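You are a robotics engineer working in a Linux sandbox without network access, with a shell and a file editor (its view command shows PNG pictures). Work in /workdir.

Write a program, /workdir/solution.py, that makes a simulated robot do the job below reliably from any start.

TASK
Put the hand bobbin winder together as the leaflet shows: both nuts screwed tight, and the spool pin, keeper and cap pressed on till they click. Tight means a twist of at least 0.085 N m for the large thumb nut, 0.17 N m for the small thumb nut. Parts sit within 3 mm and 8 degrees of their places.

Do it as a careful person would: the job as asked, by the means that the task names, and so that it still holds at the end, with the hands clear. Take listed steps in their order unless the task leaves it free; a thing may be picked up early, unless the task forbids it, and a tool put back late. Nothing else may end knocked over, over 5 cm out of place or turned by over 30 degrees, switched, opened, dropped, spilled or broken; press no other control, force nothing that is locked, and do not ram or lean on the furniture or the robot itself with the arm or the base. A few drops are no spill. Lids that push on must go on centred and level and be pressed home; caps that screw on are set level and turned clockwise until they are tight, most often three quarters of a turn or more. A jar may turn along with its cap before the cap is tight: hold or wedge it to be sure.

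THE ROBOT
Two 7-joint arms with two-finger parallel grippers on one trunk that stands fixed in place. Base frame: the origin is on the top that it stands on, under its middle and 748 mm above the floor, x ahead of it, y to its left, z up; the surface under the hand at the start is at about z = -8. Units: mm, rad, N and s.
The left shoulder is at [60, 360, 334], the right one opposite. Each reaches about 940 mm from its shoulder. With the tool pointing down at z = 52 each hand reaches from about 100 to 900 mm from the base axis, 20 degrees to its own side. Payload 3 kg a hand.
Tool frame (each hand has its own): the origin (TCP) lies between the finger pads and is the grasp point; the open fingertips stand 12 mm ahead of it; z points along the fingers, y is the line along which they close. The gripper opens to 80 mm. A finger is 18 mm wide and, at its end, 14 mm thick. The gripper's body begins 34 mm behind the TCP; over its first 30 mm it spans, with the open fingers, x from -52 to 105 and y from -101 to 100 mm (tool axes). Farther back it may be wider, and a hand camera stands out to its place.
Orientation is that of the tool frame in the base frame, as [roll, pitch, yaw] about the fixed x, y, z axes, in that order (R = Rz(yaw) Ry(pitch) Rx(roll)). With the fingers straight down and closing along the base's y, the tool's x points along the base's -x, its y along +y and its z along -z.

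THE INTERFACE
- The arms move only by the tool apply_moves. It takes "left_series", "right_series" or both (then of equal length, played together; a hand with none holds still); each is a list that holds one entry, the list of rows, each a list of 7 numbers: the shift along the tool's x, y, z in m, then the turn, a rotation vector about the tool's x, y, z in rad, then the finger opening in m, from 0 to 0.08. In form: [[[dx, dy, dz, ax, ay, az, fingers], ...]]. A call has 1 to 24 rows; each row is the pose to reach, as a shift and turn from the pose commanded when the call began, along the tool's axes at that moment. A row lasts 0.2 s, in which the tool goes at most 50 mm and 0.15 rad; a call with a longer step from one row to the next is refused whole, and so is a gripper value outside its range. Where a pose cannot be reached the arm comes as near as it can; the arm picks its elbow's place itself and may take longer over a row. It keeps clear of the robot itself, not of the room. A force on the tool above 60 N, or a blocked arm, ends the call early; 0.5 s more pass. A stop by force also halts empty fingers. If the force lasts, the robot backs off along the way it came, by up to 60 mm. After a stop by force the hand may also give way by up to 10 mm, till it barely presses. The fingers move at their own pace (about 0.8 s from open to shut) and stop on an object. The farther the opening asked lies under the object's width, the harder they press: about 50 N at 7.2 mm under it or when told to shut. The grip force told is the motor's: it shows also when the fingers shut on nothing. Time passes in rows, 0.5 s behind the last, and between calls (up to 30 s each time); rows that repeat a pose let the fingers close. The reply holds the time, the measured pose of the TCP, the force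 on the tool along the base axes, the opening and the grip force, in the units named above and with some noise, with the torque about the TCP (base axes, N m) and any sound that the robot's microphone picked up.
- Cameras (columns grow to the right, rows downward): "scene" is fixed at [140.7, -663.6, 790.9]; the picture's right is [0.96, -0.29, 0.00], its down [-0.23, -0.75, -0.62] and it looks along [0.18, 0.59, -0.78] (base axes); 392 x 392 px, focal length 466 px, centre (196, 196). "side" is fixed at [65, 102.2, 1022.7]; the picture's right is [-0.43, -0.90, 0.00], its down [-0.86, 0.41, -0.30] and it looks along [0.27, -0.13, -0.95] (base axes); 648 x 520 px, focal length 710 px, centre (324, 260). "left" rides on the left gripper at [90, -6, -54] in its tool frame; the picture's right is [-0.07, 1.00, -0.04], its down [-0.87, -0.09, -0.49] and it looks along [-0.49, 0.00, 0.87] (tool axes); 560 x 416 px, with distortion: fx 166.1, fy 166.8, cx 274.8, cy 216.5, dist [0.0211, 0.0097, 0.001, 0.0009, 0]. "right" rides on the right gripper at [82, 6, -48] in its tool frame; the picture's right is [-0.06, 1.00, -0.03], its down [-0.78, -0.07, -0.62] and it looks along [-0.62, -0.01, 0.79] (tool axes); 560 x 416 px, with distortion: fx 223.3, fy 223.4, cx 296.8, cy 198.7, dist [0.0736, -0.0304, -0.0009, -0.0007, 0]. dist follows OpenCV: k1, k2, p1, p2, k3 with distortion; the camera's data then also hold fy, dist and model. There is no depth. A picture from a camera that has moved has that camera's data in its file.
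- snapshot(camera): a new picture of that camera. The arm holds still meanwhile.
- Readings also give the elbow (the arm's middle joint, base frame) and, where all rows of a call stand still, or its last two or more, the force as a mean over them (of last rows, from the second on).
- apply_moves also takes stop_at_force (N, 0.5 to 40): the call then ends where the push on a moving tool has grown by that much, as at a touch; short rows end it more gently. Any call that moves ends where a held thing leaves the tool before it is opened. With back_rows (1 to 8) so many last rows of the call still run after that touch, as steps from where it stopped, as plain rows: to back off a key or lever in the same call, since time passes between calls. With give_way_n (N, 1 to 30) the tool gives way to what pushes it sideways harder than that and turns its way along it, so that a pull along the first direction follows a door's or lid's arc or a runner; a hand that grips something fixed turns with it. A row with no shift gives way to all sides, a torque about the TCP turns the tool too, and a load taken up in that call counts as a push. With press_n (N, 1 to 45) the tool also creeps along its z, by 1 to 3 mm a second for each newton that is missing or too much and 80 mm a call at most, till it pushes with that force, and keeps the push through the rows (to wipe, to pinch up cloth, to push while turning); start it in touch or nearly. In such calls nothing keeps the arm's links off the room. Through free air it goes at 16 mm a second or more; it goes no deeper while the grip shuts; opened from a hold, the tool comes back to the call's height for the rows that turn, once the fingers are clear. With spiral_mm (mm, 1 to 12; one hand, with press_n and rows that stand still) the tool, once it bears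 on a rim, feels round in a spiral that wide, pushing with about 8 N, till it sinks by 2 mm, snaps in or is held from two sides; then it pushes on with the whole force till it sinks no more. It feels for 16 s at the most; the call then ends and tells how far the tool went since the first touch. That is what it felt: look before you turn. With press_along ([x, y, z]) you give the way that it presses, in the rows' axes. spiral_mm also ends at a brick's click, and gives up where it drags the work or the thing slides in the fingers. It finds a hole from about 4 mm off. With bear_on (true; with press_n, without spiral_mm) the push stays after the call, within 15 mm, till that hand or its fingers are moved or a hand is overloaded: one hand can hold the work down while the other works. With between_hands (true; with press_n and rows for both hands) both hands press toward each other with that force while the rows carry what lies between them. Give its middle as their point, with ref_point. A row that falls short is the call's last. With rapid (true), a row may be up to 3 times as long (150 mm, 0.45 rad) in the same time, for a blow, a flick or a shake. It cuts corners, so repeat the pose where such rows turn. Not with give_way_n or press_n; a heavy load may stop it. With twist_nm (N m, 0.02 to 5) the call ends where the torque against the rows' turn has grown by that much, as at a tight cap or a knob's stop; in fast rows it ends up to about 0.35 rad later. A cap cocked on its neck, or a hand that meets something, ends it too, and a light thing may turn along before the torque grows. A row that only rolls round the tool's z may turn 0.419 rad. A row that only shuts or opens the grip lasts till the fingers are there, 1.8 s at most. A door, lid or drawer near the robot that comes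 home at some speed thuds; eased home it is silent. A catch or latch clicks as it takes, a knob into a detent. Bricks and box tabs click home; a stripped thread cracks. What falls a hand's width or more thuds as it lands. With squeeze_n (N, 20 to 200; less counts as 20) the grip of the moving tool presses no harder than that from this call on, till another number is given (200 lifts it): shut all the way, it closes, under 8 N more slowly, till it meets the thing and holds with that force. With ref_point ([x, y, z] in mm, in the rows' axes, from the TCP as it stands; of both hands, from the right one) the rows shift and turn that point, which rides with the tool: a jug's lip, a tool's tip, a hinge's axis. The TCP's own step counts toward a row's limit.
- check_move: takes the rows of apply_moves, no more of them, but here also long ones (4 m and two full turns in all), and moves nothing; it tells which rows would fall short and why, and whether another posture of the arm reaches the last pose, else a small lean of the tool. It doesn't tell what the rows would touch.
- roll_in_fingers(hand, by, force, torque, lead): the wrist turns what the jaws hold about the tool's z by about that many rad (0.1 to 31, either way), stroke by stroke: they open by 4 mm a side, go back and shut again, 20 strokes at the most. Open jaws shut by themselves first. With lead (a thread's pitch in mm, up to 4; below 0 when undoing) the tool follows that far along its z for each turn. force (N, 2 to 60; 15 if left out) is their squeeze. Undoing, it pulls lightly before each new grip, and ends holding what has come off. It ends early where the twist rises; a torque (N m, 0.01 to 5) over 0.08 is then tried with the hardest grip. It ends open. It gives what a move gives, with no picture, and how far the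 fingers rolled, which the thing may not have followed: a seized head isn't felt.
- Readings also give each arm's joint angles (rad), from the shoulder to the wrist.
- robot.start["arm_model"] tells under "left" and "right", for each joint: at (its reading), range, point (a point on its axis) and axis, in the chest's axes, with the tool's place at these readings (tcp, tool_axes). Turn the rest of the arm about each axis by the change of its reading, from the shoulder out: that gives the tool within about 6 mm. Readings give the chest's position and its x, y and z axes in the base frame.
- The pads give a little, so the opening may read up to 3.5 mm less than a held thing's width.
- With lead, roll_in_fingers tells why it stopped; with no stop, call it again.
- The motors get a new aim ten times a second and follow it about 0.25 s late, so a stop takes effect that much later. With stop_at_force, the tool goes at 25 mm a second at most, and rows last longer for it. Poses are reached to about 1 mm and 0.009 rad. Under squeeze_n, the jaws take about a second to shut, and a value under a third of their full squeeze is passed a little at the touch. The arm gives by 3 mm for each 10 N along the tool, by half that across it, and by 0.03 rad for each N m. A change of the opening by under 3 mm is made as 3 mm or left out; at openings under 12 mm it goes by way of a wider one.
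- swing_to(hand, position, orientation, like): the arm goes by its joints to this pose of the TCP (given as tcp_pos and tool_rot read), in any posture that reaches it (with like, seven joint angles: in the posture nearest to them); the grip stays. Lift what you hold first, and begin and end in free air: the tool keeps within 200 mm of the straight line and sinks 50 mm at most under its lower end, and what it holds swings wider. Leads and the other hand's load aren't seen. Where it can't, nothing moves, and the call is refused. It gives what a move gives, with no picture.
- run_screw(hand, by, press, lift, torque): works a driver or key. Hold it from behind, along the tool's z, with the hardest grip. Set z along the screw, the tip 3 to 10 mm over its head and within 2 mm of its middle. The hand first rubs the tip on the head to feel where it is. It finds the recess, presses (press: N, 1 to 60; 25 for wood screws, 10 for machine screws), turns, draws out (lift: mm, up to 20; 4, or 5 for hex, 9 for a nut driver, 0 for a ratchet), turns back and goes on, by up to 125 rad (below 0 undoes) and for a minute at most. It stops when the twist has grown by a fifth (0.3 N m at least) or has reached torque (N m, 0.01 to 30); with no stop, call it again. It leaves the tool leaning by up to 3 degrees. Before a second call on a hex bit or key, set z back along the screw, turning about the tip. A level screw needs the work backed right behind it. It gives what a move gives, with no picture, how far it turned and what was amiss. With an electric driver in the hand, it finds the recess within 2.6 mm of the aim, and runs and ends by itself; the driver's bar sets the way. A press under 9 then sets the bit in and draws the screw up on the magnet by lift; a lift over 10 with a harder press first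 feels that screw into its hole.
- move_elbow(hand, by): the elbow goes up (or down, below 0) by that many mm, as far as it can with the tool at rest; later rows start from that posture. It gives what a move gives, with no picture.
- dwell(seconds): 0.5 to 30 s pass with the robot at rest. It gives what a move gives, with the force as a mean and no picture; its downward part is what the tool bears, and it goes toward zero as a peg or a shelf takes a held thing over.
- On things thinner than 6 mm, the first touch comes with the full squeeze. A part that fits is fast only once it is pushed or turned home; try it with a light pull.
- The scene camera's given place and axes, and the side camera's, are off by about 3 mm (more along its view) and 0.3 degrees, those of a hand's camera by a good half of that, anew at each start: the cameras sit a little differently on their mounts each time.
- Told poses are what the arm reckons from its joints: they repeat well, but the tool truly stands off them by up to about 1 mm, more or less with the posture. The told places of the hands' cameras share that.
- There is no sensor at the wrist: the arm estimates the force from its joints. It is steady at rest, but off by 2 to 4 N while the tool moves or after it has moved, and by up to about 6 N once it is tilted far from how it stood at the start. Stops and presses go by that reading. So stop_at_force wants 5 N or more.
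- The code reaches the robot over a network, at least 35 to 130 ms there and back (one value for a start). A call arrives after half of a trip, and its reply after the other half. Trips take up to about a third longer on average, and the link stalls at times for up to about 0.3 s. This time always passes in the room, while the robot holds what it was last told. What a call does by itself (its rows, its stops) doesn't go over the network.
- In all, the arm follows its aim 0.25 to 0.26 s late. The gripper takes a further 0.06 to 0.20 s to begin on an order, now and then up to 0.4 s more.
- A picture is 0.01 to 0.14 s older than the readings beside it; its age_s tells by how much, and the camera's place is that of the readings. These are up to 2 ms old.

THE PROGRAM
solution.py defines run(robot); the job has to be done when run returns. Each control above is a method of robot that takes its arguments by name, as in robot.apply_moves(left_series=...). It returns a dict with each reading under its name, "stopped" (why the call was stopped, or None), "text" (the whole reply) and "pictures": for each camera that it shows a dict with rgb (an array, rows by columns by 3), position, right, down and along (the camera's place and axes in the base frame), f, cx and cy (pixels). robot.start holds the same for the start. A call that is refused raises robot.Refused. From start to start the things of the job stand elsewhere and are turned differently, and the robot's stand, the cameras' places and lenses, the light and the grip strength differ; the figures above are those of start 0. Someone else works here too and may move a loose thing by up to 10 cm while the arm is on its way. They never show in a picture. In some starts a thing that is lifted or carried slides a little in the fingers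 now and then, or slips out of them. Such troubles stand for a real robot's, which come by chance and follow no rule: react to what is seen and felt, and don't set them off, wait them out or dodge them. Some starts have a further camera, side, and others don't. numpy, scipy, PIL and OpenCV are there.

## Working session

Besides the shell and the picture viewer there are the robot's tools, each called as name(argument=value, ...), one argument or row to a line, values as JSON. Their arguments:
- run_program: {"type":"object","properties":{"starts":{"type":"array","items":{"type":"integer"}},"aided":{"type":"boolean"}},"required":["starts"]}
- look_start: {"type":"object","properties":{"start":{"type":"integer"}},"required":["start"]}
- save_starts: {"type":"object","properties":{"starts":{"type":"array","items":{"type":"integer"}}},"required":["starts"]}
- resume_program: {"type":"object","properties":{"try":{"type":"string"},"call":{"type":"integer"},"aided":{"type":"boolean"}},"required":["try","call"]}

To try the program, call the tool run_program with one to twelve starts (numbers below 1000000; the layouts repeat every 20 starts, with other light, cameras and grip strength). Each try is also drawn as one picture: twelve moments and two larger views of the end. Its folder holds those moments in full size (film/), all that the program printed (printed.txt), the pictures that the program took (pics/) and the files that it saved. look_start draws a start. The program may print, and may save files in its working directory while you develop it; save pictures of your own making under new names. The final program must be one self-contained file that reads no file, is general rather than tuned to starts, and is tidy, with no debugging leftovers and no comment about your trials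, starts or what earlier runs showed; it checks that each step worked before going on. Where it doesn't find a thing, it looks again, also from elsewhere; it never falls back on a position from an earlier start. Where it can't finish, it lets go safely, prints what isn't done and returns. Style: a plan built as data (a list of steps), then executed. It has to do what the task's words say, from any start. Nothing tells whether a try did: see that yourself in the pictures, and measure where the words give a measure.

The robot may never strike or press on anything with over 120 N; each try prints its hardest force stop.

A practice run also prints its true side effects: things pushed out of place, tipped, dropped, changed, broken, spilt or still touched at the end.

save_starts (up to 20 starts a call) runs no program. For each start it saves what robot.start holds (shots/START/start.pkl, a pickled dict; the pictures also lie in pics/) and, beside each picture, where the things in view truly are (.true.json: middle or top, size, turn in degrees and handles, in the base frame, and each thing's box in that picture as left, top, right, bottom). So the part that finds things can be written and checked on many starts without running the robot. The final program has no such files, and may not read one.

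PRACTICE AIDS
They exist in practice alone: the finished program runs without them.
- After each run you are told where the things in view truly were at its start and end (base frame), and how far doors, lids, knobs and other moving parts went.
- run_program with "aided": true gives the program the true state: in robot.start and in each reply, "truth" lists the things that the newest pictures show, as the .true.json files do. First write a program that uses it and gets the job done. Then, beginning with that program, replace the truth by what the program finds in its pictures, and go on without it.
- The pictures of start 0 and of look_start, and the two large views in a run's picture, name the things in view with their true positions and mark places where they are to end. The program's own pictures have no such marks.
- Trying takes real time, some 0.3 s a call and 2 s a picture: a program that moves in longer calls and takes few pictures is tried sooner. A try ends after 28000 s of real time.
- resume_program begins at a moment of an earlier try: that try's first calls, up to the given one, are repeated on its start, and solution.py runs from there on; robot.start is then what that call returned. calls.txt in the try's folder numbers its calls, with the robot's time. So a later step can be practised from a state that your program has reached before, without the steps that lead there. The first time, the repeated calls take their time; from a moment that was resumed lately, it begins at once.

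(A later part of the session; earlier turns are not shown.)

```bash
cd /workdir && cat src/b_vision.py src/c_hand.py
```

```text
# --------------------------------------------------------------------------- pictures

def hand_boxes(opening):
    """Boxes (low corner, high corner) round the fingers and the palm, in the tool frame."""
    boxes = [([-33, -104, -110], [33, 104, -33])]
    for side in (1, -1):
        for half, inner, outer, back, front in ((10.5, -1, 17, -8, 13), (11.5, 3, 24, -20, -8),
                                                (12.5, 8, 30, -36, -20)):
            low, high = sorted((side * (opening / 2 + inner), side * (opening / 2 + outer)))
            boxes.append(([-half, low, back], [half, high, front]))
    return np.array(boxes, float)


class View:
    """A hand camera's picture, with the camera's and the hand's pose."""

    def __init__(self, picture, tcp, tool, opening, mount_error):
        self.rgb = picture["rgb"]
        self.image = self.rgb.astype(np.float32)
        self.focal = np.array([picture["f"], picture.get("fy", picture["f"])])
        self.centre = np.array([picture["cx"], picture["cy"]])
        self.dist = np.array(picture.get("dist", np.zeros(5)), float)
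        self.tcp, self.tool, self.opening = tcp, tool, opening
        u, _, vt = np.linalg.svd(np.array([picture[k] for k in ("right", "down", "along")]).T)
        self.told = np.array(picture["position"], float), u @ vt
        self.correct(mount_error)

    def correct(self, mount_error):
        """The error is a shift in the tool frame and a turn in hundredths of a radian."""
        self.pos = self.told[0] + self.tool @ mount_error[:3]
        self.axes = self.told[1] @ turn(mount_error[3:] / 100)

    def project(self, points):
        d = (points - self.pos) @ self.axes
        depth = np.maximum(d[..., 2], 1e-3)
        x, y = d[..., 0] / depth, d[..., 1] / depth
        k1, k2, p1, p2, k3 = self.dist
        r2 = np.minimum(x * x + y * y, 3.5)
        k = 1 + r2 * (k1 + r2 * (k2 + r2 * k3))
        bent = [x * k + 2 * p1 * x * y + p2 * (r2 + 2 * x * x),
                y * k + 2 * p2 * x * y + p1 * (r2 + 2 * y * y)]
        return np.clip(np.stack(bent, -1) * self.focal + self.centre, -1e4, 1e4)

    def sample(self, pixels, image=None, how=cv2.INTER_LINEAR):
        pixels = pixels.astype(np.float32)
        return cv2.remap(self.image if image is None else image, pixels[..., 0], pixels[..., 1],
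                         how, borderMode=cv2.BORDER_REPLICATE)

    def sees(self, points):
        """Which points lie in the picture and are not hidden by the hand."""
        pixels = self.project(points)
        size = np.array(self.rgb.shape[1::-1])
        seen = ((pixels > 3) & (pixels < size - 4)).all(-1)
        seen &= unit(points - self.pos) @ self.axes[:, 2] > 0.48
        eye = (self.pos - self.tcp) @ self.tool
        rays = (points - self.pos) @ self.tool + 1e-9
        for low, high in hand_boxes(self.opening):
            a, b = (low - eye) / rays, (high - eye) / rays
            enter, leave = np.minimum(a, b).max(-1), np.maximum(a, b).min(-1)
            seen &= ~((enter < leave) & (enter < 1) & (leave > 0))
        return seen


def hidden(eye, points, rows):
    """Which points the cylinders hide from the eye; all in the cylinders' frame."""
    ray = eye - points + 1e-9
    covered = np.zeros(len(points), bool)
    a = (ray[:, :2] ** 2).sum(1)
    for x, y, r, low, high in rows[rows[:, 4] > rows[:, 3]]:
        off = points[:, :2] - (x, y)
        b = (off * ray[:, :2]).sum(1)
        root = np.sqrt(np.maximum(b * b - a * ((off ** 2).sum(1) - (r - 0.15) ** 2), 0))
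        u, w = (low + 0.05 - points[:, 2]) / ray[:, 2], (high - 0.05 - points[:, 2]) / ray[:, 2]
        enter = np.maximum((-b - root) / a, np.minimum(u, w))
        leave = np.minimum((-b + root) / a, np.maximum(u, w))
        covered |= (enter < leave) & (leave > 0) & (enter < 1)
    return covered


def plate_rim(step=4.0):
    """Points and tangents round the top of the base plate."""
    half = np.array(PLATE_HALF)
    points, tangents = [], []
    for quarter in range(4):
        out = np.round([np.cos(quarter * np.pi / 2), np.sin(quarter * np.pi / 2)])
        along = np.array([-out[1], out[0]])
        reach = abs(along @ half) - PLATE_CORNER
        for t in np.arange(-reach, reach, step):
            points.append([*(out * half + t * along), PLATE_TOP])
            tangents.append([*along, 0])
        for angle in (quarter + np.linspace(0.1, 0.9, 5)) * np.pi / 2:
            out = np.array([np.cos(angle), np.sin(angle)])
            points.append([*(np.sign(out) * (half - PLATE_CORNER) + PLATE_CORNER * out), PLATE_TOP])
            tangents.append([-out[1], out[0], 0])
    return np.array(points), np.array(tangents)


PLATE_RIM = plate_rim()


def outline(body, view, others=()):
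    """Points and tangents, in the body's frame, of those of its edges that the view shows."""
    eye = body.local(view.pos)
    points, tangents = ([PLATE_RIM[0]], [PLATE_RIM[1]]) if body.name == "base" else ([], [])
    for x, y, r, low, high in body.rows:
        distance = np.linalg.norm(eye - (x, y, high))
        step = 2.5 * distance / view.focal[0]
        angle = np.linspace(0, 2 * np.pi, int(np.clip(2 * np.pi * r / step, 8, 90)), endpoint=False)
        for z in {low, high}:
            points.append(np.c_[x + r * np.cos(angle), y + r * np.sin(angle), np.full_like(angle, z)])
            tangents.append(np.c_[-np.sin(angle), np.cos(angle), np.zeros_like(angle)])
        aside = np.hypot(eye[0] - x, eye[1] - y)
        count = int((high - low) / step * aside / distance)
        if aside > r and count:
            z = low + (np.arange(count) + 0.5) / count * (high - low)
            for side in (1, -1):
                a = np.arctan2(eye[1] - y, eye[0] - x) + side * np.arccos(r / aside)
                points.append(np.c_[np.tile([x + r * np.cos(a), y + r * np.sin(a)], (count, 1)), z])
                tangents.append(np.tile(UP, (count, 1)))
    points, tangents = np.vstack(points), np.vstack(tangents)
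    placed = body.world(points)
    seen = view.sees(placed) & ~hidden(eye, points, body.rows)
    for other in others:
        seen &= ~hidden(other.local(view.pos), other.local(placed), other.rows)
    return points[seen], tangents[seen]


def edge_normals(body, view, points, tangents):
    pixels = view.project(body.world(points))
    along = unit(view.project(body.world(points + 0.2 * tangents)) - pixels)
    return pixels, np.c_[-along[:, 1], along[:, 0]]


def find_edges(view, pixels, normals, reach):
    """For each pixel, how far along its normal the picture has an edge, and how clear it is."""
    steps = np.arange(-reach - 1.5, reach + 1.51, 0.5)
    line = pixels[:, None] + steps[None, :, None] * normals[:, None]
    along = (normals[:, ::-1] * (1, -1))[:, None]
    colour = sum(view.sample(line + k * along, how=cv2.INTER_CUBIC) for k in (-1, 0, 1)) / 3
    slope = np.linalg.norm(colour[:, 2:] - colour[:, :-2], axis=-1)
    slope /= colour.mean((1, 2))[:, None] + 40
    before, here, after, steps = slope[:, :-2], slope[:, 1:-1], slope[:, 2:], steps[2:-2]
    merit = ((here >= before) & (here > after)) * np.sqrt(here) * np.exp(-0.72 * (steps / reach) ** 2)
    best = np.arange(len(pixels)), merit.argmax(1)
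    bend = np.minimum(before[best] - 2 * here[best] + after[best], -1e-9)
    offset = steps[best[1]] + np.clip(0.25 * (before[best] - after[best]) / bend, -0.25, 0.25)
    return offset, np.clip((here[best] - 0.025) / 0.09, 0, 1) * (merit[best] > 0)


def shifted(body, change):
    """The body after a shift, a turn about its middle (rad / 100) and a growth (percent)."""
    middle = np.array([0, 0, (body.rows[:, 3].min() + body.rows[:, 4].max()) / 2])
    rot = turn(change[3:6] / 100) @ body.rot
    pos = body.world(middle) + change[:3] - body.scale * rot @ middle
    return replace(body, pos=pos, rot=rot, scale=body.scale * (1 + change[6] / 100))


def fit(body, views, shift, lean=(0, 0, 0), growth=0, reaches=(4, 2.5, 1.5), others=(), mount=None):
    """Moves the body till its outline lies on the pictures' edges.

    shift (mm), lean (rad) and growth (percent) tell how far it may be off. A camera's mount
    error, if given, is refined in place. Returns the body and the share of its outline found.
    """
    spread = np.r_[shift, 100 * np.array(lean), growth, [3, 3, 3, 0.4, 0.4, 0.4]]
    spread[7:] *= mount is not None
    free = spread > 0
    change = np.r_[np.zeros(7), np.zeros(6) if mount is None else mount]

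    def adopt(values):
        change[free] = values
        if mount is not None:
            mount[:] = change[7:]
            for view in views:
                view.correct(mount)
        return shifted(body, change)

    def misfit(values):
        moved = adopt(values)
        gaps = np.concatenate([((view.project(moved.world(points)) - found) * normals).sum(1) * clear
                               for view, points, found, normals, clear in matches])
        softened = np.sign(gaps) * softness * np.sqrt(np.log1p((gaps / softness) ** 2))
        return np.r_[softened, 0.7 * values / spread[free]]

    moved = adopt(change[free])
    for reach in reaches:
        matches, softness = [], reach / 4
        for view in views:
            points, tangents = outline(moved, view, others)
            if len(points):
                pixels, normals = edge_normals(moved, view, points, tangents)
                offset, clear = find_edges(view, pixels, normals, reach)
                matches.append((view, points, pixels + offset[:, None] * normals, normals, clear))
        if not matches:
            return moved, 0.0
        moved = adopt(least_squares(misfit, change[free], method="lm", diff_step=None,
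                                    max_nfev=6 * (free.sum() + 1)).x)
    found = [clear * (abs(((view.project(moved.world(points)) - found) * normals).sum(1)) < 0.8)
             for view, points, found, normals, clear in matches]
    return moved, float(np.concatenate(found).mean())


# --------------------------------------------------------------------------- the arms

FINGERS_DOWN = np.diag([-1.0, 1.0, -1.0])
WIDE_OPEN = 80.0


def tool_axes(yaw, tilt=0.0):
    """At yaw 0 the camera is on the robot's side; a tilt swings the fingers away from it."""
    return turn([0, 0, yaw]) @ turn([0, -tilt, 0]) @ FINGERS_DOWN


class ArmModel:
    """The arm's kinematics, to choose postures and to tell what it reaches."""
    MARGIN = np.array([0.15, 0.1, 0.15, 0.06, 0.15, 0.12, 0.12])

    def __init__(self, start, side):
        model = start["arm_model"][side]
        origin, axes = np.array(start["chest position"]), np.array(start["chest axes"])
        self.sign = 1 if side == "left" else -1
        self.points, self.axes = np.array(model["point"]) @ axes + origin, np.array(model["axis"]) @ axes
        self.tcp, self.tool = np.array(model["tcp"]) @ axes + origin, (np.array(model["tool_axes"]) @ axes).T
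        self.rest = np.array(model["at"])
        self.low, self.high = np.array(model["range"]).T + [self.MARGIN, -self.MARGIN]
        self.low[3] = 0.95

    def bearing(self, pos):
        return np.arctan2(pos[1] - self.points[0, 1], pos[0] - self.points[0, 0])

    def forward(self, joints):
        """The tool's place and axes, and the Jacobian."""
        rot, shift, points, axes = np.eye(3), np.zeros(3), [], []
        for point, axis, step in zip(self.points, self.axes, turn(self.axes * (joints - self.rest)[:, None])):
            points.append(rot @ point + shift)
            axes.append(rot @ axis)
            shift, rot = shift + rot @ (point - step @ point), rot @ step
        pos = rot @ self.tcp + shift
        return pos, rot @ self.tool, np.c_[np.cross(axes, pos - np.array(points)) / 400, axes].T

    def posture(self, pos, yaw, tilt):
        """Joint angles, with the elbow up, that reach a pose; None if there are none."""
        bearing = self.bearing(pos)
        joints = np.array([-self.sign * bearing, 0.3, 0, 2.2, 0, 0.65, self.sign * (yaw - bearing)])
        goal = tool_axes(yaw, tilt)
        for _ in range(25):
            here, rot, jacobian = self.forward(joints)
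            error = np.r_[(pos - here) / 400, Rotation.from_matrix(goal @ rot.T).as_rotvec()]
            if np.linalg.norm(error) < 2e-3:
                return joints if (joints > self.low).all() and (joints < self.high).all() else None
            jacobian[:, 2] = 0
            step = jacobian.T @ np.linalg.solve(jacobian @ jacobian.T + 1e-3 * np.eye(6), error)
            joints += step * min(1, 0.6 / abs(step).max())
        return None


class Hand:
    """One arm with its gripper and camera. It keeps track of the commanded pose, its aim."""

    def __init__(self, robot, side):
        self.robot, self.side = robot, side
        self.arm = ArmModel(robot.start, side)
        self.mount_error = np.zeros(6)
        self.note(robot.start)
        self.opening = min(self.width, WIDE_OPEN)
        self.yaw = self.arm.bearing(self.pos) + self.arm.sign * self.joints[6]
        self.resync()

    def note(self, reply):
        self.reply = reply
        self.pos = np.array(reply[self.side + "_tcp_pos"], float)
        self.rot = Rotation.from_euler("xyz", reply[self.side + "_tool_rot"]).as_matrix()
        self.force = np.array(reply[self.side + "_ft_force"], float)
        self.width = reply[self.side + "_grip_width"]
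        self.joints = np.array(reply[self.side + "_joint angles"])
        return reply

    def resync(self):
        """Takes the measured pose for the aim, after a call that chose its own way."""
        self.aim, self.aim_rot = self.pos.copy(), self.rot.copy()
        self.yaw += wrap(np.arctan2(-self.rot[0, 1], self.rot[1, 1]) - self.yaw)
        self.tilt = np.arctan2(-self.rot[2, 0], -self.rot[2, 2])

    def play(self, poses, **options):
        """Goes through poses (place, axes), one a row."""
        while poses:
            part, poses = poses[:20], poses[20:]
            rows = [[*((pos - self.aim) @ self.aim_rot / 1000),
                     *Rotation.from_matrix(self.aim_rot.T @ rot).as_rotvec(), self.opening / 1000]
                    for pos, rot in part]
            series = {self.side + "_series": [np.array(rows).tolist()]}
            reply = self.note(self.robot.apply_moves(**series, **options))
            self.aim, self.aim_rot = part[-1]
            if reply["stopped"] or "press_n" in options or np.linalg.norm(self.aim - self.pos) > 20:
                self.resync()
                break
        return reply

    def move(self, pos, yaw=None, tilt=None, step=30.0, rest=0, **options):
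        """Goes in a straight line, by step mm a row."""
        pos = np.array(pos, float)
        angles = np.array([self.yaw, self.tilt])
        swing = np.array([self.yaw if yaw is None else yaw, self.tilt if tilt is None else tilt]) - angles
        count = int(np.ceil(max(np.linalg.norm(pos - self.aim) / step, np.linalg.norm(swing) / 0.13, 1)))
        poses = [(self.aim + t * (pos - self.aim), tool_axes(*(angles + t * swing)))
                 for t in np.linspace(0, 1, count + 1)[1:]]
        self.yaw, self.tilt = angles + swing
        return self.play(poses + poses[-1:] * rest, **options)

    def swing(self, pos, yaw, tilt):
        """Goes to a pose in free air by the joints, which also sets the elbow upright."""
        like = self.arm.posture(pos, yaw, tilt)
        if like is None:
            raise Trouble("a pose is out of reach")
        self.note(self.robot.swing_to(
            hand=self.side, position=np.array(pos, float).tolist(), like=like.tolist(),
            orientation=Rotation.from_matrix(tool_axes(yaw, tilt)).as_euler("xyz").tolist()))
        self.yaw = yaw
        self.resync()

    def grip(self, opening, **options):
        self.opening = float(np.clip(opening, 0, WIDE_OPEN))
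        return self.play([(self.aim, self.aim_rot)] * 3, **options)

    def look(self):
        picture = self.robot.snapshot(camera=self.side)["pictures"][self.side]
        return View(picture, self.pos, self.rot, self.width, self.mount_error)
```

```bash
cd /workdir && cat tools/x_common.py tools/x2.py; cat tools/tr.py tools/vis0.py
```

```text
import pickle
np.set_printoptions(precision=2,suppress=True,linewidth=170)
LOG=[]
def extra(r):
    return ' | '.join(re.sub(r' in row.*force on the tool changed.*',' by force',l)[:200] for l in r['text'].split('\n') if not re.match(r'(left_|right_|chest|time|left joints|right joints)',l))
def say(h,tag): print(tag,'dz %.1f'%(h.aim-h.pos)[2],'F',h.force,'w',h.width,h.reply[h.side+'_finger_force'],extra(h.reply))
def park(h):
    h.move([*h.aim[:2],max(h.aim[2],200)]); h.swing(np.array([360,h.arm.sign*620,280]),h.arm.sign*0.3,0)
def travel(h,p,yaw,z=190,tilt=0):
    h.move([*h.aim[:2],max(z,h.aim[2])]); t=h.reply['time']; h.swing(np.array([p[0],p[1],z]),yaw,tilt); print('   swing',round(h.reply['time']-t,1),h.pos-[p[0],p[1],z],h.joints,extra(h.reply)); h.move(p,yaw,tilt,rest=2)
def base_body(t):
    s=t['size'][0]/240
    return Body('base',[*t['centre'][:2],t['foot_top_z'][0]],turn([0,0,np.radians(t['yaw'])]),s,np.vstack([stack(p,*xy) for xy,p in POSTS.values()]))
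def calibrate(h,base):
    V=[]; c=base.pos+[0,0,0]; b=h.arm.bearing(c)
    for q,z,t in ((1.1,110,0),(-0.1,170,0),(-1.2,110,0),(-2.3,130,0),(-0.6,130,0.4),(-0.6,130,-0.45)):
        yaw=b+h.arm.sign*q; R=tool_axes(yaw)
        h.move(c+[0,0,z]-R[:,0]*(30*(t>=0)),yaw,t,rest=2); V.append(h.look())
    base,q=fit(base,V,(5,5,5),(0,0,.05),2,(8,5,3,2,1.5),mount=h.mount_error)
    print('cal',h.side,base.pos,base.scale,q,h.mount_error); h.base=base
    LOG.append(('cal',base,V))
def settle(h,p,tol=0.25):
    p=np.array(p,float); corr=np.zeros(3)
    for i in range(6):
        h.play([(p+corr+[0,0,z],tool_axes(h.yaw,h.tilt)) for z in (6,6,4,2,0,0)])
        e=p-h.pos
        if np.linalg.norm(e[:2])<tol and abs(e[2])<0.6: break
        corr+=e*(1 if i==0 else .6)
    print('   settle',i,e)
def two_views(h,p,yaw,z,ahead=55,tilt=0):
    R=tool_axes(yaw)
    travel(h,np.array([*p[:2],z+10])-R[:,0]*ahead,yaw,tilt=tilt); a=h.look()
    h.move(np.array([*p[:2],z])-R[:,0]*(ahead-55),rest=2); return [a,h.look()]
def pick(h,t,yaw,tip,r,sq=200,tilt=0,again=True):
    s=h.base.scale; name=t['name']
    b=Body(name,[*t['centre'][:2],t['foot_top_z'][0]],np.eye(3),s)
    h.opening=80
    V=two_views(h,b.pos,yaw,max(b.pos[2]+HEIGHT[name]*s+25,h.base.pos[2]+55),tilt=tilt)
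    b,q=fit(b,V,(3,3,2)); print(name,b.pos,round(q,2)); LOG.append((name,b,V))
    if q<0.3:
        assert again
        h.move(h.aim+UP*120)
        tt=[u for u in h.robot.snapshot(camera=h.side)['truth'] if u['name']==name]
        return pick(h,min(tt,key=lambda u:np.linalg.norm(np.array(u['centre'])-t['centre'])),yaw,tip,r,sq,tilt,False)
    h.grip(2*r*s+10)
    g=b.at(tip)+UP*(9*np.cos(tilt)+9*abs(np.sin(tilt)))-h.rot[:,2]*3
    h.move(g+UP*6,step=10); settle(h,g)
    h.grip(0,squeeze_n=sq); say(h,'gripped')
    off=(b.pos-h.pos)@h.rot; off[1]=0
    h.move(h.aim+UP*25,step=8,rest=1)
    v=h.look(); hb=replace(b,pos=h.pos+h.rot@off); hb2,q=fit(hb,[v],(1,1,.01)); print('inhand',(hb2.pos-hb.pos)@h.rot,round(q,2)); LOG.append((name+' held',hb2,[v]))
    h.gt=tilt
    return off
def target(h,post,yaw,z,others,ahead=55):
    p=h.base.world([*POSTS[post][0],0])
    V=two_views(h,p,yaw,z,ahead,h.gt)
    b,q=fit(h.base,V,(2,2,.5),(0,0,.02),others=others); h.base=b; LOG.append((post,b,V))
    print('target',post,b.world([*POSTS[post][0],0])-p,round(q,2))
    return b.world([*POSTS[post][0],0]),V
def seat(h,name,post,z): return Body(name,h.base.world([*POSTS[post][0],z]),np.eye(3),h.base.scale)
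def dump():
    for _,_,V in LOG:
        for v in V: v.image=None
    pickle.dump([(n,b.__dict__,[v.__dict__ for v in V]) for n,b,V in LOG],open('log.pkl','wb'))
def run(robot):
    try: main(robot)
    finally: dump()

def place(h,off,post,yaw,top,zs,look,ahead=55,local=None,step=1,F=8):
    s=h.base.scale
    p,V=target(h,post,yaw,h.base.pos[2]+look,list(MOUNTED.values()),ahead)
    if local:
        w,q=fit(MOUNTED[local],V,(1,1,1),(.03,.03,0),others=[b for k,b in MOUNTED.items() if k!=local]); print('local',local,h.base.local(w.pos),w.axis*100,q); LOG.append((local,w,V))
        t=w.at(HEIGHT[local]); print('top offset',t-p); p[:2]=t[:2]
    def tcp(z): return p+UP*z*s-tool_axes(yaw,h.gt)@off
    h.move(tcp(top)+UP*12); settle(h,tcp(top)+UP*2.5)
    d=h.aim-h.pos
    for z in zs:
        h.move(tcp(z)+d,step=step,stop_at_force=F); say(h,'down %d %s'%(z,(h.pos-tcp(0))/s))
        if h.reply['stopped']: break
    return tcp
def release(h,name,post,z,w,up=30):
    h.grip(w); h.move(h.aim+UP*up,step=10); v=h.look(); h.move(h.aim+UP*10-h.rot[:,0]*50); V=[v,h.look()]
    b,q=fit(seat(h,name,post,z),V,(2,2,4),(.03,.03,0),reaches=(6,4,2.5,1.5),others=list(MOUNTED.values())); print('SEAT',name,h.base.local(b.pos),b.axis*100,q); LOG.append((name+' seat',b,V))
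    MOUNTED[name]=b
def press(h,F,tcp):
    h.play([(h.aim,h.aim_rot)]*10,press_n=F); say(h,'press %d %s'%(F,(h.pos-tcp(0))/h.base.scale))
def roll(h,tcp,torque,lead,by=31):
    for i in range(6):
        r=h.note(h.robot.roll_in_fingers(hand=h.side,by=by,force=15,torque=torque,lead=lead)); h.resync(); h.opening=h.width; say(h,'roll %s'%((h.pos-tcp(0))/h.base.scale))
        if 'stopped' in extra(r): break
MOUNTED={}
def main(robot):
    T={t['name']:t for t in robot.start['truth']}
    discs=[t for t in robot.start['truth'] if t['name']=='tension disc']
    L,R=Hand(robot,'left'),Hand(robot,'right')
    base=base_body(T['winder base'])
    park(R); L.swing(np.array([400,100,300]),0,0); calibrate(L,base); park(L); R.swing(np.array([400,-100,300]),0,0); calibrate(R,base); h=R
    off=pick(h,T['crank wheel'],0.3,16,13); place(h,off,'axle',0.9,77,(40,30),135,75,step=2); release(h,'crank wheel','axle',35,40,50)
    off=pick(h,T['large thumb nut'],0,3,14.7,tilt=-0.42); tcp=place(h,off,'axle',1.5,77,(75,70),120); h.grip(40); h.gt=0; off[:]=[0,0,18]; h.move(tcp(73),tilt=0); settle(h,tcp(73)); roll(h,tcp,0.12,1.25); release(h,'large thumb nut','axle',65,45)
    off=pick(h,T['drive spindle'],1.5,33,9); place(h,off,'bush',2.0,36,(33,22,16),125); release(h,'drive spindle','bush',21,30,45)
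    park(R); h=L
    off=pick(h,T['long-arm bobbin'],0,1.5,12.5,tilt=-0.35); place(h,off,'bush',-1.1,87,(84,70,62),125,local='drive spindle'); release(h,'long-arm bobbin','bush',67,35,40)
    off=pick(h,T['bobbin keeper'],0,3,8); tcp=place(h,off,'bush',-1.1,87,(85,83,81,79,76),125,local='drive spindle')
    for F in (10,15,20,30,42): press(h,F,tcp)
    release(h,'bobbin keeper','bush',78,30)
    for i,d in enumerate(discs):
        off=pick(h,d,-1.5,-1.5,17); place(h,off,'stud',-1.5,73,(70,30),125,step=2); release(h,'tension disc','stud',35+5*i,42,60)
    park(L); h=R
    off=pick(h,T['tension spring'],0,3,7.5,20,tilt=-.1); place(h,off,'stud',1.5,73,(70,60),125,step=2); release(h,'tension spring','stud',45,25,45)
    park(R); h=L
    off=pick(h,T['small thumb nut'],-1,4,12.5); tcp=place(h,off,'stud',-1.5,73,(71,69,67,62),125); roll(h,tcp,0.22,1.0,12.5); release(h,'small thumb nut','stud',61,40)
    park(h)
import json,glob,pickle,numpy as np
def truth(s):
    T={}
    for f in glob.glob(f'/workdir/shots/{s}/pics/*.true.json'):
        for t in json.load(open(f))['things']:
            T[(t['name'],tuple(t['centre']))]=t
    return sorted(T.values(),key=lambda t:t['name'])
def start(s): return pickle.load(open(f'/workdir/shots/{s}/start.pkl','rb'))
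import numpy as np, cv2, pickle
from scipy.spatial.transform import Rotation as Rot
from scipy.optimize import least_squares
def Rz(a): return Rot.from_rotvec([0,0,a]).as_matrix()
def unit(v): return v/np.maximum(np.linalg.norm(v,axis=-1,keepdims=True),1e-9)
class View:
    def __init__(s,c,tcp=None,R=None,width=80,hand=None):
        s.rgb=c['rgb']; s.pos=np.array(c['position'],float)
        A=np.array([c['right'],c['down'],c['along']]).T; u,_,vt=np.linalg.svd(A); s.axes=u@vt
        s.f=np.array([c['f'],c.get('fy',c['f'])]); s.c=np.array([c['cx'],c['cy']]); s.dist=np.array(c.get('dist',[0]*5),float)
        s.tcp,s.R,s.width,s.hand=tcp,R,width,hand
        s.pos0,s.axes0=s.pos.copy(),s.axes.copy()
        s.img=s.rgb.astype(np.float32)
    def correct(s,e):
        s.pos=s.pos0+s.R@e[:3]; s.axes=s.axes0@Rot.from_rotvec(e[3:6]/100).as_matrix()
    def project(s,P):
        d=(P-s.pos)@s.axes; z=np.maximum(d[...,2],1e-3); x=d[...,0]/z; y=d[...,1]/z
        k1,k2,p1,p2,k3=s.dist; r2=np.minimum(x*x+y*y,4.); k=1+k1*r2+k2*r2*r2+k3*r2**3
        return np.stack([x*k+2*p1*x*y+p2*(r2+2*x*x), y*k+p1*(r2+2*y*y)+2*p2*x*y],-1)*s.f+s.c
    def ray(s,uv):
        K=np.array([[s.f[0],0,s.c[0]],[0,s.f[1],s.c[1]],[0,0,1]])
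        q=cv2.undistortPoints(np.array(uv,float).reshape(-1,1,2),K,s.dist).reshape(-1,2)
        return unit(np.c_[q,np.ones(len(q))]@s.axes.T)
    def sample(s,uv):
        uv=uv.astype(np.float32)
        return cv2.remap(s.img,uv[...,0],uv[...,1],cv2.INTER_CUBIC,borderMode=cv2.BORDER_REPLICATE)
    def behind_hand(s,P):
        o=s.R.T@(s.pos-s.tcp); Q=(P-s.tcp)@s.R; w=s.width/2; hid=np.zeros(len(P),bool)
        boxes=[([-33,-104,-110],[33,104,-33])]
        for sg in (1,-1):
            for (x,y0,y1,z0,z1) in ((10.5,-1,17,-8,13.5),(11.5,3,24,-20,-8),(12.5,8,30,-36,-20)):
                y=sorted([sg*(w+y0),sg*(w+y1)]); boxes.append(([-x,y[0],z0],[x,y[1],z1]))
        d=Q-o; d[np.abs(d)<1e-9]=1e-9
        for lo,hi in boxes:
            a=(np.array(lo)-o)/d; b=(np.array(hi)-o)/d
            t0=np.minimum(a,b).max(1); t1=np.maximum(a,b).min(1); hid|=(t0<t1)&(t0<1)&(t1>0)
        return hid
def tri(obs):
    A=np.zeros((3,3)); b=np.zeros(3)
    for v,uv in obs:
        d=v.ray(uv)[0]; M=np.eye(3)-np.outer(d,d); A+=M; b+=M@v.pos
    return np.linalg.solve(A,b)
def blocked(eye,P,cyls,skip=None):
    "cyls rows: x,y,r,z0,z1 (upright, local frame)"
    hid=np.zeros(len(P),bool); d=eye-P
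    for i,(x,y,r,z0,z1) in enumerate(cyls):
        if z1<=z0: continue
        r=r-0.15; o=P[:,:2]-[x,y]; a=(d[:,:2]**2).sum(1)+1e-12; b=(o*d[:,:2]).sum(1); c=(o*o).sum(1)-r*r
        D=b*b-a*c; q=np.sqrt(np.maximum(D,0)); dz=np.where(np.abs(d[:,2])<1e-9,1e-9,d[:,2])
        u=(z0+0.05-P[:,2])/dz; w=(z1-0.05-P[:,2])/dz
        t0=np.maximum((-b-q)/a,np.minimum(u,w)); t1=np.minimum((-b+q)/a,np.maximum(u,w))
        hid|=(D>0)&(t0<t1)&(t1>0)&(t0<1)
    return hid
def cyl_pts(cyls,S):
    C=cyls[S[:,0].astype(int)]; a=S[:,1]; t=S[:,2]
    P=np.c_[C[:,0]+C[:,2]*np.cos(a),C[:,1]+C[:,2]*np.sin(a),C[:,3]+t*(C[:,4]-C[:,3])]
    T=np.where(S[:,3:4]>0,[[0,0,1.]],np.c_[-np.sin(a),np.cos(a),0*a])
    return P,T
def cyl_samples(cyls,eye,step):
    S=[]
    for i,(x,y,r,z0,z1) in enumerate(cyls):
        n=max(12,int(2*np.pi*r/step)); a=np.arange(n)*2*np.pi/n
        for t in ((0,1) if z1>z0 else (1,)): S+=[(i,q,t,0) for q in a]
        e=eye[:2]-[x,y]; D=np.linalg.norm(e)
        if D>r and z1>z0:
            m=max(1,int((z1-z0)/step*D/np.linalg.norm(eye-[x,y,z1])))
            for sg in (1,-1): S+=[(i,np.arctan2(e[1],e[0])+sg*np.arccos(r/D),(k+.5)/m,1) for k in range(m)]
    S=np.array(S,float); P,T=cyl_pts(cyls,S)
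    return S[~blocked(eye,P,cyls)]
def find_edges(v,P,T,rng):
    q=v.project(P); t=unit(v.project(P+0.2*T)-q); n=np.c_[-t[:,1],t[:,0]]
    h,w=v.rgb.shape[:2]
    ok=(q[:,0]>3)&(q[:,0]<w-4)&(q[:,1]>3)&(q[:,1]<h-4)&~v.behind_hand(P)&(unit(P-v.pos)@v.axes[:,2]>0.45)
    k=np.arange(-rng-1.5,rng+1.51,0.5)
    G=q[:,None]+k[None,:,None]*n[:,None]
    I=sum(v.sample(G+o*t[:,None]) for o in (-1,0,1))/3
    g=np.linalg.norm(I[:,2:]-I[:,:-2],axis=-1)/(I.mean((1,2))[:,None]+40); k=k[1:-1]
    pk=(g[:,1:-1]>=g[:,:-2])&(g[:,1:-1]>g[:,2:])
    sc=np.where(pk,np.sqrt(g[:,1:-1])*np.exp(-0.5*(k[1:-1]/rng*1.2)**2),0); j=sc.argmax(1)+1; i=np.arange(len(q))
    a,b,c=g[i,j-1],g[i,j],g[i,j+1]
    off=k[j]+0.25*(a-c)/np.minimum(a-2*b+c,-1e-9)
    wt=np.clip((b-0.03)/0.12,0,1)*ok*(sc.max(1)>0)
    off=np.where(wt>0,off,0)
    return q+off[:,None]*n,n,wt,ok
def plate_samples(step=4):
    S=[(0,k,t) for k in range(4) for t in np.linspace(-1,1,50 if k%2 else 28)]
    S+=[(1,k,t) for k in range(4) for t in np.linspace(0.1,.9,5)]
    return np.array(S)
def plate_pts(hx,hy,rc,z,S):
    P=[];T=[]
    for c,k,t in S:
        if c==0:
            a=k*np.pi/2; n=np.round([np.cos(a),np.sin(a)]); u=np.array([-n[1],n[0]])
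            p=n*[hx,hy]+t*u*[hx-rc,hy-rc]
        else:
            a=(k+t)*np.pi/2; n=np.array([np.cos(a),np.sin(a)]); u=np.array([-n[1],n[0]])
            p=np.sign(n)*[hx-rc,hy-rc]+rc*n
        P.append([*p,z]);T.append([*u,0])
    return np.array(P),np.array(T)
def overlay(v,P,wt=None,pad=15,size=480):
    q=v.project(P); lo=q.min(0)-pad; hi=q.max(0)+pad; k=size/(hi-lo).max(); m=(lo+hi)/2
    M=np.array([[k,0,size/2-k*m[0]],[0,k,size/2-k*m[1]]])
    im=cv2.warpAffine(v.rgb,M,(size,size),flags=cv2.INTER_CUBIC)
    im=(255*(im/255.)**0.75).astype(np.uint8)
    for i,p in enumerate(q*k+M[:,2]):
        cv2.circle(im,(int(round(p[0])),int(round(p[1]))),1,(0,255,0) if wt is None or wt[i]>0.3 else (255,0,0),-1)
    return im[::-1,::-1]
def sheet(ims,n,f='/workdir/v/a.png'):
    ims=list(ims)
    while len(ims)%n: ims.append(ims[0]*0)
    cv2.imwrite(f,np.vstack([np.hstack(ims[i:i+n]) for i in range(0,len(ims),n)])[:,:,::-1])
```

View /workdir/start0/pics/000_side.png

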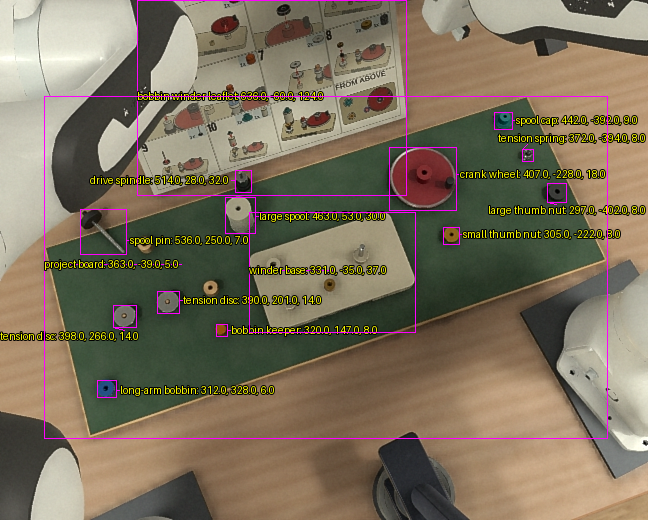

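```bash
cd /workdir && ls runs/008_start0 runs/008_start0/pics | head -40; cat runs/008_start0/printed.txt | uniq | cut -c1-220 | head -150
```

```text
runs/008_start0:
calls.txt
film
film.png
log.pkl
pics
printed.txt
solution.py

runs/008_start0/pics:
000_left.json
000_left.png
000_right.json
000_right.png
000_scene.json
000_scene.png
000_side.json
000_side.png
006_left.json
006_left.png
008_left.json
008_left.png
011_left.json
011_left.png
013_left.json
013_left.png
016_left.json
016_left.png
018_left.json
018_left.png
025_right.json
025_right.png
027_right.json
027_right.png
030_right.json
030_right.png
032_right.json
032_right.png
035_right.json
035_right.png
cal left [330.98 -35.31   1.68] 0.9267543482093245 0.8775176405906677 [-0.46 -2.23  2.62  0.11 -0.1  -0.03]
cal right [330.74 -35.03   0.82] 0.9272504129092554 0.8145164251327515 [ 0.47 -0.28 -0.82 -0.15  0.24  0.07]
   swing 1.7 [ 0.26 -0.25  0.1 ] [ 0.37 -0.12 -0.01  2.63 -0.    0.63  0.06] 
crank wheel [ 407.46 -228.05    0.5 ] 0.79
   settle 3 [-0.05 -0.06 -0.36]
gripped dz -0.5 F [-0.4 -0.6  1.2] w 23.5 49.7 
inhand [-0.12  0.05 -0.  ] 0.63
   swing 2.3 [ 0.08 -0.83  0.3 ] [ 0.76 -0.03  0.06  2.51 -0.    0.65 -0.08] 
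target axle [-0.16 -0.24 -0.07] 0.57
   settle 4 [ 0.01  0.03 -0.05]
down 40 [ 0.21 -0.14 39.85] dz 0.3 F [ 0.2  2.2 -1.3] w 23.5 50.3 
down 30 [-0.44  0.62 34.57] dz 0.0 F [ 0.6 -0.2 -2.1] w 23.5 50.4 stopped by force
SEAT crank wheel [49.82  3.88 34.96] [ -0.08   0.34 100.  ] 0.7876250147819519
   swing 2.3 [-0.1 -0.1 -0.1] [-0.11 -0.28 -0.    2.74 -0.05  1.1  -0.09] 
large thumb nut [ 297.31 -402.14   -0.26] 0.67
   settle 5 [-0.15 -0.21 -0.06]
gripped dz -0.4 F [-2.9  1.4  1.5] w 25.9 49.8 
inhand [-0.64  0.16 -0.29] 0.64
   swing 2.6 [-0.23  0.2  -0.1 ] [ 0.82  0.07  0.14  2.35 -0.25  1.11 -0.38] 
target axle [0.24 0.33 0.02] 0.85
   settle 3 [-0.13 -0.05 -0.06]
down 75 [-0.18 -0.27 79.22] dz 0.0 F [-0.6  2.7 -0.2] w 25.7 49.6 stopped by force
   settle 1 [-0.22 -0.03 -0.14]
roll [-0.3  -0.18 67.97] dz 0.0 F [-0.3  0.1  0.3] w 41.3 0.0 fingers rolled: 18.151 | strokes: 7
roll [-0.19 -0.07 64.3 ] dz 0.0 F [-1.2  0.4 -0.5] w 41.3 0.0 fingers rolled: 15.708 | strokes: 6
roll [-0.73 -0.29 63.76] dz 0.0 F [ 0.2  0.7 -0.7] w 41.3 0.0 fingers rolled: 5.445 | strokes: 4 | stopped: the twist at the wrist rose to the torque asked for
SEAT large thumb nut [50.39  3.68 65.48] [ -0.07  -0.76 100.  ] 0.7178395986557007
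   swing 2.6 [-0.29  0.04  0.1 ] [ 0.74  0.43  0.04  1.86 -0.02  0.86 -0.72] 
drive spindle [513.44  28.14  -0.  ] 0.82
   settle 3 [ 0.02  0.23 -0.  ]
gripped dz 0.0 F [-0.5  0.6  0.3] w 15.4 50.1 
inhand [-0.68 -0.15  0.  ] 0.65
   swing 1.6 [-0.01  0.43  0.2 ] [ 0.95 -0.05  0.09  2.55  0.01  0.65 -0.96] 
target bush [-0.16 -0.05 -0.18] 0.77
   settle 5 [ 0.19 -0.29 -0.32]
down 33 [ 0.34  0.21 32.9 ] dz 0.0 F [-0.5  0.4  0.1] w 15.4 50.1 
down 22 [ 0.12  0.32 22.11] dz -0.2 F [-0.7 -0.2 -0.8] w 15.4 50.0 
down 16 [ 0.12  0.32 21.79] dz 0.0 F [ 0.2  0.5 -0.9] w 15.4 49.8 stopped by force
SEAT drive spindle [-12.04 -25.48  21.83] [  0.08  -0.37 100.  ] 0.7173580527305603
   swing 2.0 [ 0.3 -0.3 -0.7] [ 0.08 -0.28  0.01  2.75  0.04  1.03  0.07] 
long-arm bobbin [313.24 327.56   1.95] 0.85
   settle 5 [0.27 0.17 0.4 ]
gripped dz -0.6 F [ 1.9 -1.1 -0.1] w 22.1 49.9 
inhand [0.09 0.08 0.03] 0.69
   swing 2.2 [ 0.08 -0.27  0.  ] [ 1.    0.27  0.02  2.06 -0.03  1.17 -0.07] 
target bush [-0.27 -0.14  0.17] 0.9
local drive spindle [-11.39 -24.42  20.85] [-1.13  1.32 99.98] 0.8631951808929443
top offset [-0.28  0.05 80.51]
   settle 0 [-0.04 -0.16  0.12]
down 84 [ 0.26  0.17 83.85] dz 0.3 F [ 2.1 -0.6  0.3] w 22.1 50.4 
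down 70 [ 0.04  0.17 70.25] dz -0.1 F [ 1.9 -1.9 -0.2] w 22.1 49.7 
down 62 [ 0.26 -0.69 67.44] dz 0.0 F [ 3.  -2.5 -1. ] w 22.1 50.1 stopped by force
SEAT long-arm bobbin [-12.7  -25.2   68.27] [ 1.78 -0.85 99.98] 0.7738849520683289
   swing 1.8 [ 0.   0.3 -0.1] [ 0.59 -0.25  0.    2.77  0.    0.62  0.59] 
bobbin keeper [321.08 147.25   0.94] 0.86
   settle 4 [-0.12 -0.05 -0.08]
gripped dz -0.4 F [ 2.4 -1.6  0.3] w 12.0 50.1 
inhand [-0.27  0.17 -0.  ] 0.76
   swing 1.7 [-0.06 -0.03  0.3 ] [ 1.    0.1   0.    2.35  0.    0.69 -0.1 ] 
target bush [-0.01  0.13  0.01] 0.82
local drive spindle [-11.84 -24.51  21.06] [ -0.55   0.64 100.  ] 0.854708731174469
top offset [ 0.04  0.06 80.71]
   settle 3 [-0.06 -0.16 -0.05]
down 85 [ 0.29  0.39 84.57] dz 0.4 F [ 1.5 -1.  -1.3] w 13.9 49.7 
down 83 [ 0.18  0.28 82.63] dz 0.3 F [ 1.7 -0.5 -0.9] w 13.9 49.9 
down 81 [ 0.29  0.17 80.8 ] dz 0.2 F [ 1.1 -0.1 -0.1] w 13.9 50.2 
down 79 [ 0.18  0.17 78.86] dz 0.1 F [ 0.2 -0.7  0.7] w 13.9 50.0 
down 76 [ 0.39 -0.37 78.86] dz 0.0 F [ 0.5 -1.3  0.9] w 13.9 50.0 stopped by force
press 10 [ 0.61 -0.91 78.64] dz 0.0 F [ 0.3 -0.7  9.8] w 13.9 50.4 
press 15 [ 0.39 -0.69 77.56] dz 0.0 F [-0.5  0.6 14.5] w 13.9 50.1 heard: snap
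press 20 [ 0.5  -1.02 77.56] dz 0.0 F [-1.4  2.2 19.8] w 13.9 50.0 
press 30 [ 1.04 -2.09 77.56] dz 0.0 F [-2.2  2.  27.7] w 13.9 49.8 
press 42 [ 2.55 -4.47 77.34] dz 0.0 F [-2.   2.4 42.1] w 13.7 50.4 
SEAT bobbin keeper [-11.82 -24.24  77.82] [ -0.08  -0.01 100.  ] 0.8693214654922485
   swing 1.9 [ 0.31  0.06 -0.2 ] [ 0.56 -0.2   0.01  2.72  0.01  0.62 -0.93] 
tension disc [390.67 200.96  13.01] 0.86
   settle 3 [0.07 0.16 0.12]
gripped dz -0.4 F [ 0.7 -1.3 -0.7] w 30.0 50.3 
inhand [0.4  0.32 0.  ] 0.71
   swing 1.8 [-0.69 -0.52 -0.1 ] [ 0.95 -0.05  0.02  2.55  0.    0.65 -0.53] 
target stud [-0.17  0.26  0.2 ] 0.84
   settle 5 [ 0.33 -0.09 -0.  ]
down 70 [ 0.18 -0.12 69.44] dz 0.1 F [ 1.8 -1.6 -0.5] w 30.0 49.6 
down 30 [ 0.72 -0.45 34.81] dz 0.0 F [ 2.  -2.4 -1.4] w 30.0 50.2 stopped by force
SEAT tension disc [-77.54 -31.97  32.2 ] [-0.44 -1.73 99.98] 0.7574675679206848
   swing 1.7 [ 0.31  0.36 -0.1 ] [ 0.41 -0.28 -0.01  2.79  0.    0.62 -1.09] 
tension disc [398.27 265.46  12.56] 0.9
   settle 1 [-0.03 -0.14 -0.23]
gripped dz -0.3 F [ 2.  -0.8 -0.9] w 30.0 50.0 
inhand [-0.05  0.19 -0.  ] 0.61
   swing 1.9 [-0.12 -0.48 -0.3 ] [ 0.96 -0.05  0.02  2.55 -0.    0.65 -0.52] 
target stud [0.16 0.05 0.24] 0.88
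   settle 3 [ 0.19 -0.07 -0.01]
down 70 [-0.09 -0.03 69.77] dz -0.2 F [ 0.9 -1.1 -0.6] w 30.0 49.5 
down 30 [-0.2  -0.24 40.63] dz 0.0 F [ 1.1 -1.3  1.4] w 30.0 49.9 stopped by force
SEAT tension disc [-79.   -33.84  38.22] [-1.04 -3.59 99.93] 0.6402770280838013
   swing 1.8 [ 0.   0.5 -0.2] [-0.09 -0.24 -0.    2.74 -0.02  0.75 -0.08] 
tension spring [ 371.86 -394.08    0.75] 0.72
   settle 0 [-0.14  0.12 -0.23]
gripped dz -0.1 F [-0.4  0.3  0.6] w 13.4 14.8 
inhand [-0.42  0.24 -0.04] 0.7
   swing 2.8 [0.43 0.48 0.5 ] [ 1.03  0.16  0.05  2.24 -0.07  0.83 -0.38] 
target stud [ 0.21 -0.15  0.08] 0.85
   settle 1 [ 0.02 -0.14  0.01]
down 70 [ 0.2   0.37 70.08] dz 0.3 F [0.2 1.1 0.2] w 13.2 19.3 
down 60 [-0.12 -0.06 59.94] dz 0.5 F [-0.6 -0.6  0.3] w 13.2 19.5 
SEAT tension spring [-80.16 -33.29  43.79] [ 4.16  0.54 99.91] 0.5440098643302917
   swing 4.6 [0.08 0.18 0.2 ] [ 1.18  0.56 -0.02  1.63  0.01  0.94  0.15] 
small thumb nut [ 305.23 -222.88    1.69] 0.85
   settle 2 [-0.19  0.11  0.09]
gripped dz 0.1 F [ 1.5 -1.1 -0.2] w 22.3 49.8 
inhand [-0.75  0.17  0.  ] 0.86
   swing 1.8 [ 0.31 -0.13 -0.3 ] [ 0.97 -0.05  0.    2.55  0.    0.64 -0.52] 
target stud [ 0.   -0.12 -0.15] 0.89
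   settle 5 [-0.18 -0.27 -0.09]
down 71 [-0.45 -0.78 71.04] dz -0.8 F [ 1.2 -0.7  0.5] w 22.3 49.8 
down 69 [-0.23 -0.68 68.56] dz -0.3 F [ 0.9 -1.7  0. ] w 22.3 50.2 
down 67 [-0.88 -0.57 66.62] dz 0.0 F [-0.7 -0.3 -2.8] w 22.3 50.0 stopped by force
roll [-1.1   0.4  65.22] dz 0.0 F [ 2.3 -0.7 -0.8] w 35.8 0.0 fingers rolled: 12.497 | strokes: 5
roll [-1.31  0.3  62.95] dz 0.0 F [ 2.1 -0.8 -1.1] w 35.5 0.1 fingers rolled: 12.497 | strokes: 5
roll [-1.85  0.51 62.63] dz 0.0 F [ 1.  -2.4 -1.6] w 35.5 0.0 fingers rolled: 12.497 | strokes: 5
roll [-2.18  0.4  64.35] dz 0.0 F [ 1.7 -1.2 -0.2] w 36.0 0.1 fingers rolled: 2.618 | strokes: 4 | stopped: the twist at the wrist rose to the torque asked for
SEAT small thumb nut [-79.82 -35.71  60.48] [ 1.72 -0.44 99.98] 0.8269463777542114
```

```bash
cd /workdir && head -45 v/all.txt | cut -c1-200
```

```text
== 0 ['scene', 'right', 'left', 'side'] [560.5, 133.0, 292.4] [469.8, -321.2, 279.7] [3.142, 0.002, -3.142] [3.142, 0.0, -3.14]
   bobbin keeper          320 147 8 | 15 15 14 | 4 0 1 15 
   bobbin winder leaflet  636 -60 124 | 420 193 265 | -97 0 -8 257 
   crank wheel            407 -228 18 | 102 102 34 | -138 0 1 35 
   drive spindle          514 28 32 | 24 24 61 | 117 0 1 62 
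   large spool            463 53 30 | 37 37 58 | -29 0 1 59 
   large thumb nut        297 -402 8 | 27 27 13 | 39 0 1 14 
   long-arm bobbin        312 328 6 | 23 23 10 | -178 0 1 11 
   project board          363 -39 5 | 799 297 27 | -96 0 -8 19 
   small thumb nut        305 -222 8 | 23 23 13 | -100 0 1 14 
   spool cap              442 -392 9 | 30 30 16 | 42 0 1 17 
   spool pin              536 250 7 | 35 35 92 | -76 94 -21 35 
   tension disc           390 201 14 | 32 32 5 | -95 0 12 17 
   tension disc           398 266 14 | 32 32 5 | -110 0 12 17 
   tension spring         372 -394 8 | 14 14 15 | 97 0 1 16 
   winder base            331 -35 37 | 223 123 72 | -96 0 1 73 
== 1 ['scene', 'right', 'left', 'side'] [436.1, 511.3, 338.3] [636.6, 9.3, 327.3] [3.141, 0.0, 3.141] [3.142, 0.0, -3.141]
   bobbin keeper          496 -317 3 | 15 15 14 | 2 0 -4 10 
   bobbin winder leaflet  580 117 128 | 420 193 265 | -88 0 -4 261 
   crank wheel            388 -160 22 | 102 102 34 | -123 0 5 39 
   drive spindle          441 -33 36 | 24 24 61 | 71 0 5 66 
   large spool            427 208 34 | 37 37 58 | 139 0 5 63 
   large thumb nut        306 -142 12 | 27 27 13 | -10 0 5 18 
   long-arm bobbin        291 -308 10 | 23 23 10 | -60 0 5 15 
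   small thumb nut        416 403 12 | 23 23 13 | -81 0 5 18 
   spool cap              346 -308 13 | 30 30 16 | -11 0 5 21 
   spool pin              332 471 13 | 35 35 92 | 82 109 -19 45 
   tension disc           308 297 19 | 32 32 5 | 102 0 16 21 
   tension disc           305 362 19 | 32 32 5 | -69 0 16 21 
   tension spring         429 345 13 | 14 14 15 | 110 0 5 20 
== 2 ['scene', 'right', 'left', 'side'] [540.5, 358.0, 296.0] [489.7, -184.0, 298.6] [3.141, 0.0, 3.141] [-3.142, 0.0, -3.141]
   bobbin keeper          378 401 13 | 15 15 14 | -17 0 6 20 
   bobbin winder leaflet  667 80 129 | 420 193 265 | -86 0 -4 261 
   crank wheel            474 -138 23 | 104 104 35 | -55 0 6 41 
   drive spindle          492 -25 37 | 25 25 63 | -103 0 6 68 
   large spool            494 267 35 | 38 38 59 | -94 0 6 65 
   large thumb nut        376 -320 12 | 28 28 13 | -124 0 6 19 
   long-arm bobbin        486 387 11 | 24 24 10 | -70 0 6 16 
   project board          395 46 10 | 817 304 28 | -86 0 -4 24 
   small thumb nut        529 -262 12 | 24 24 13 | -28 0 6 19 
   spool cap              460 -294 14 | 30 30 16 | 40 0 6 22 
   spool pin              299 397 18 | 36 36 94 | 136 102 -11 47 
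   tension disc           378 292 19 | 32 32 5 | -72 0 17 22 
   tension disc           374 358 19 | 32 32 5 | 99 0 17 22 
   tension spring         531 -349 13 | 14 14 15 | -40 0 6 21 
```

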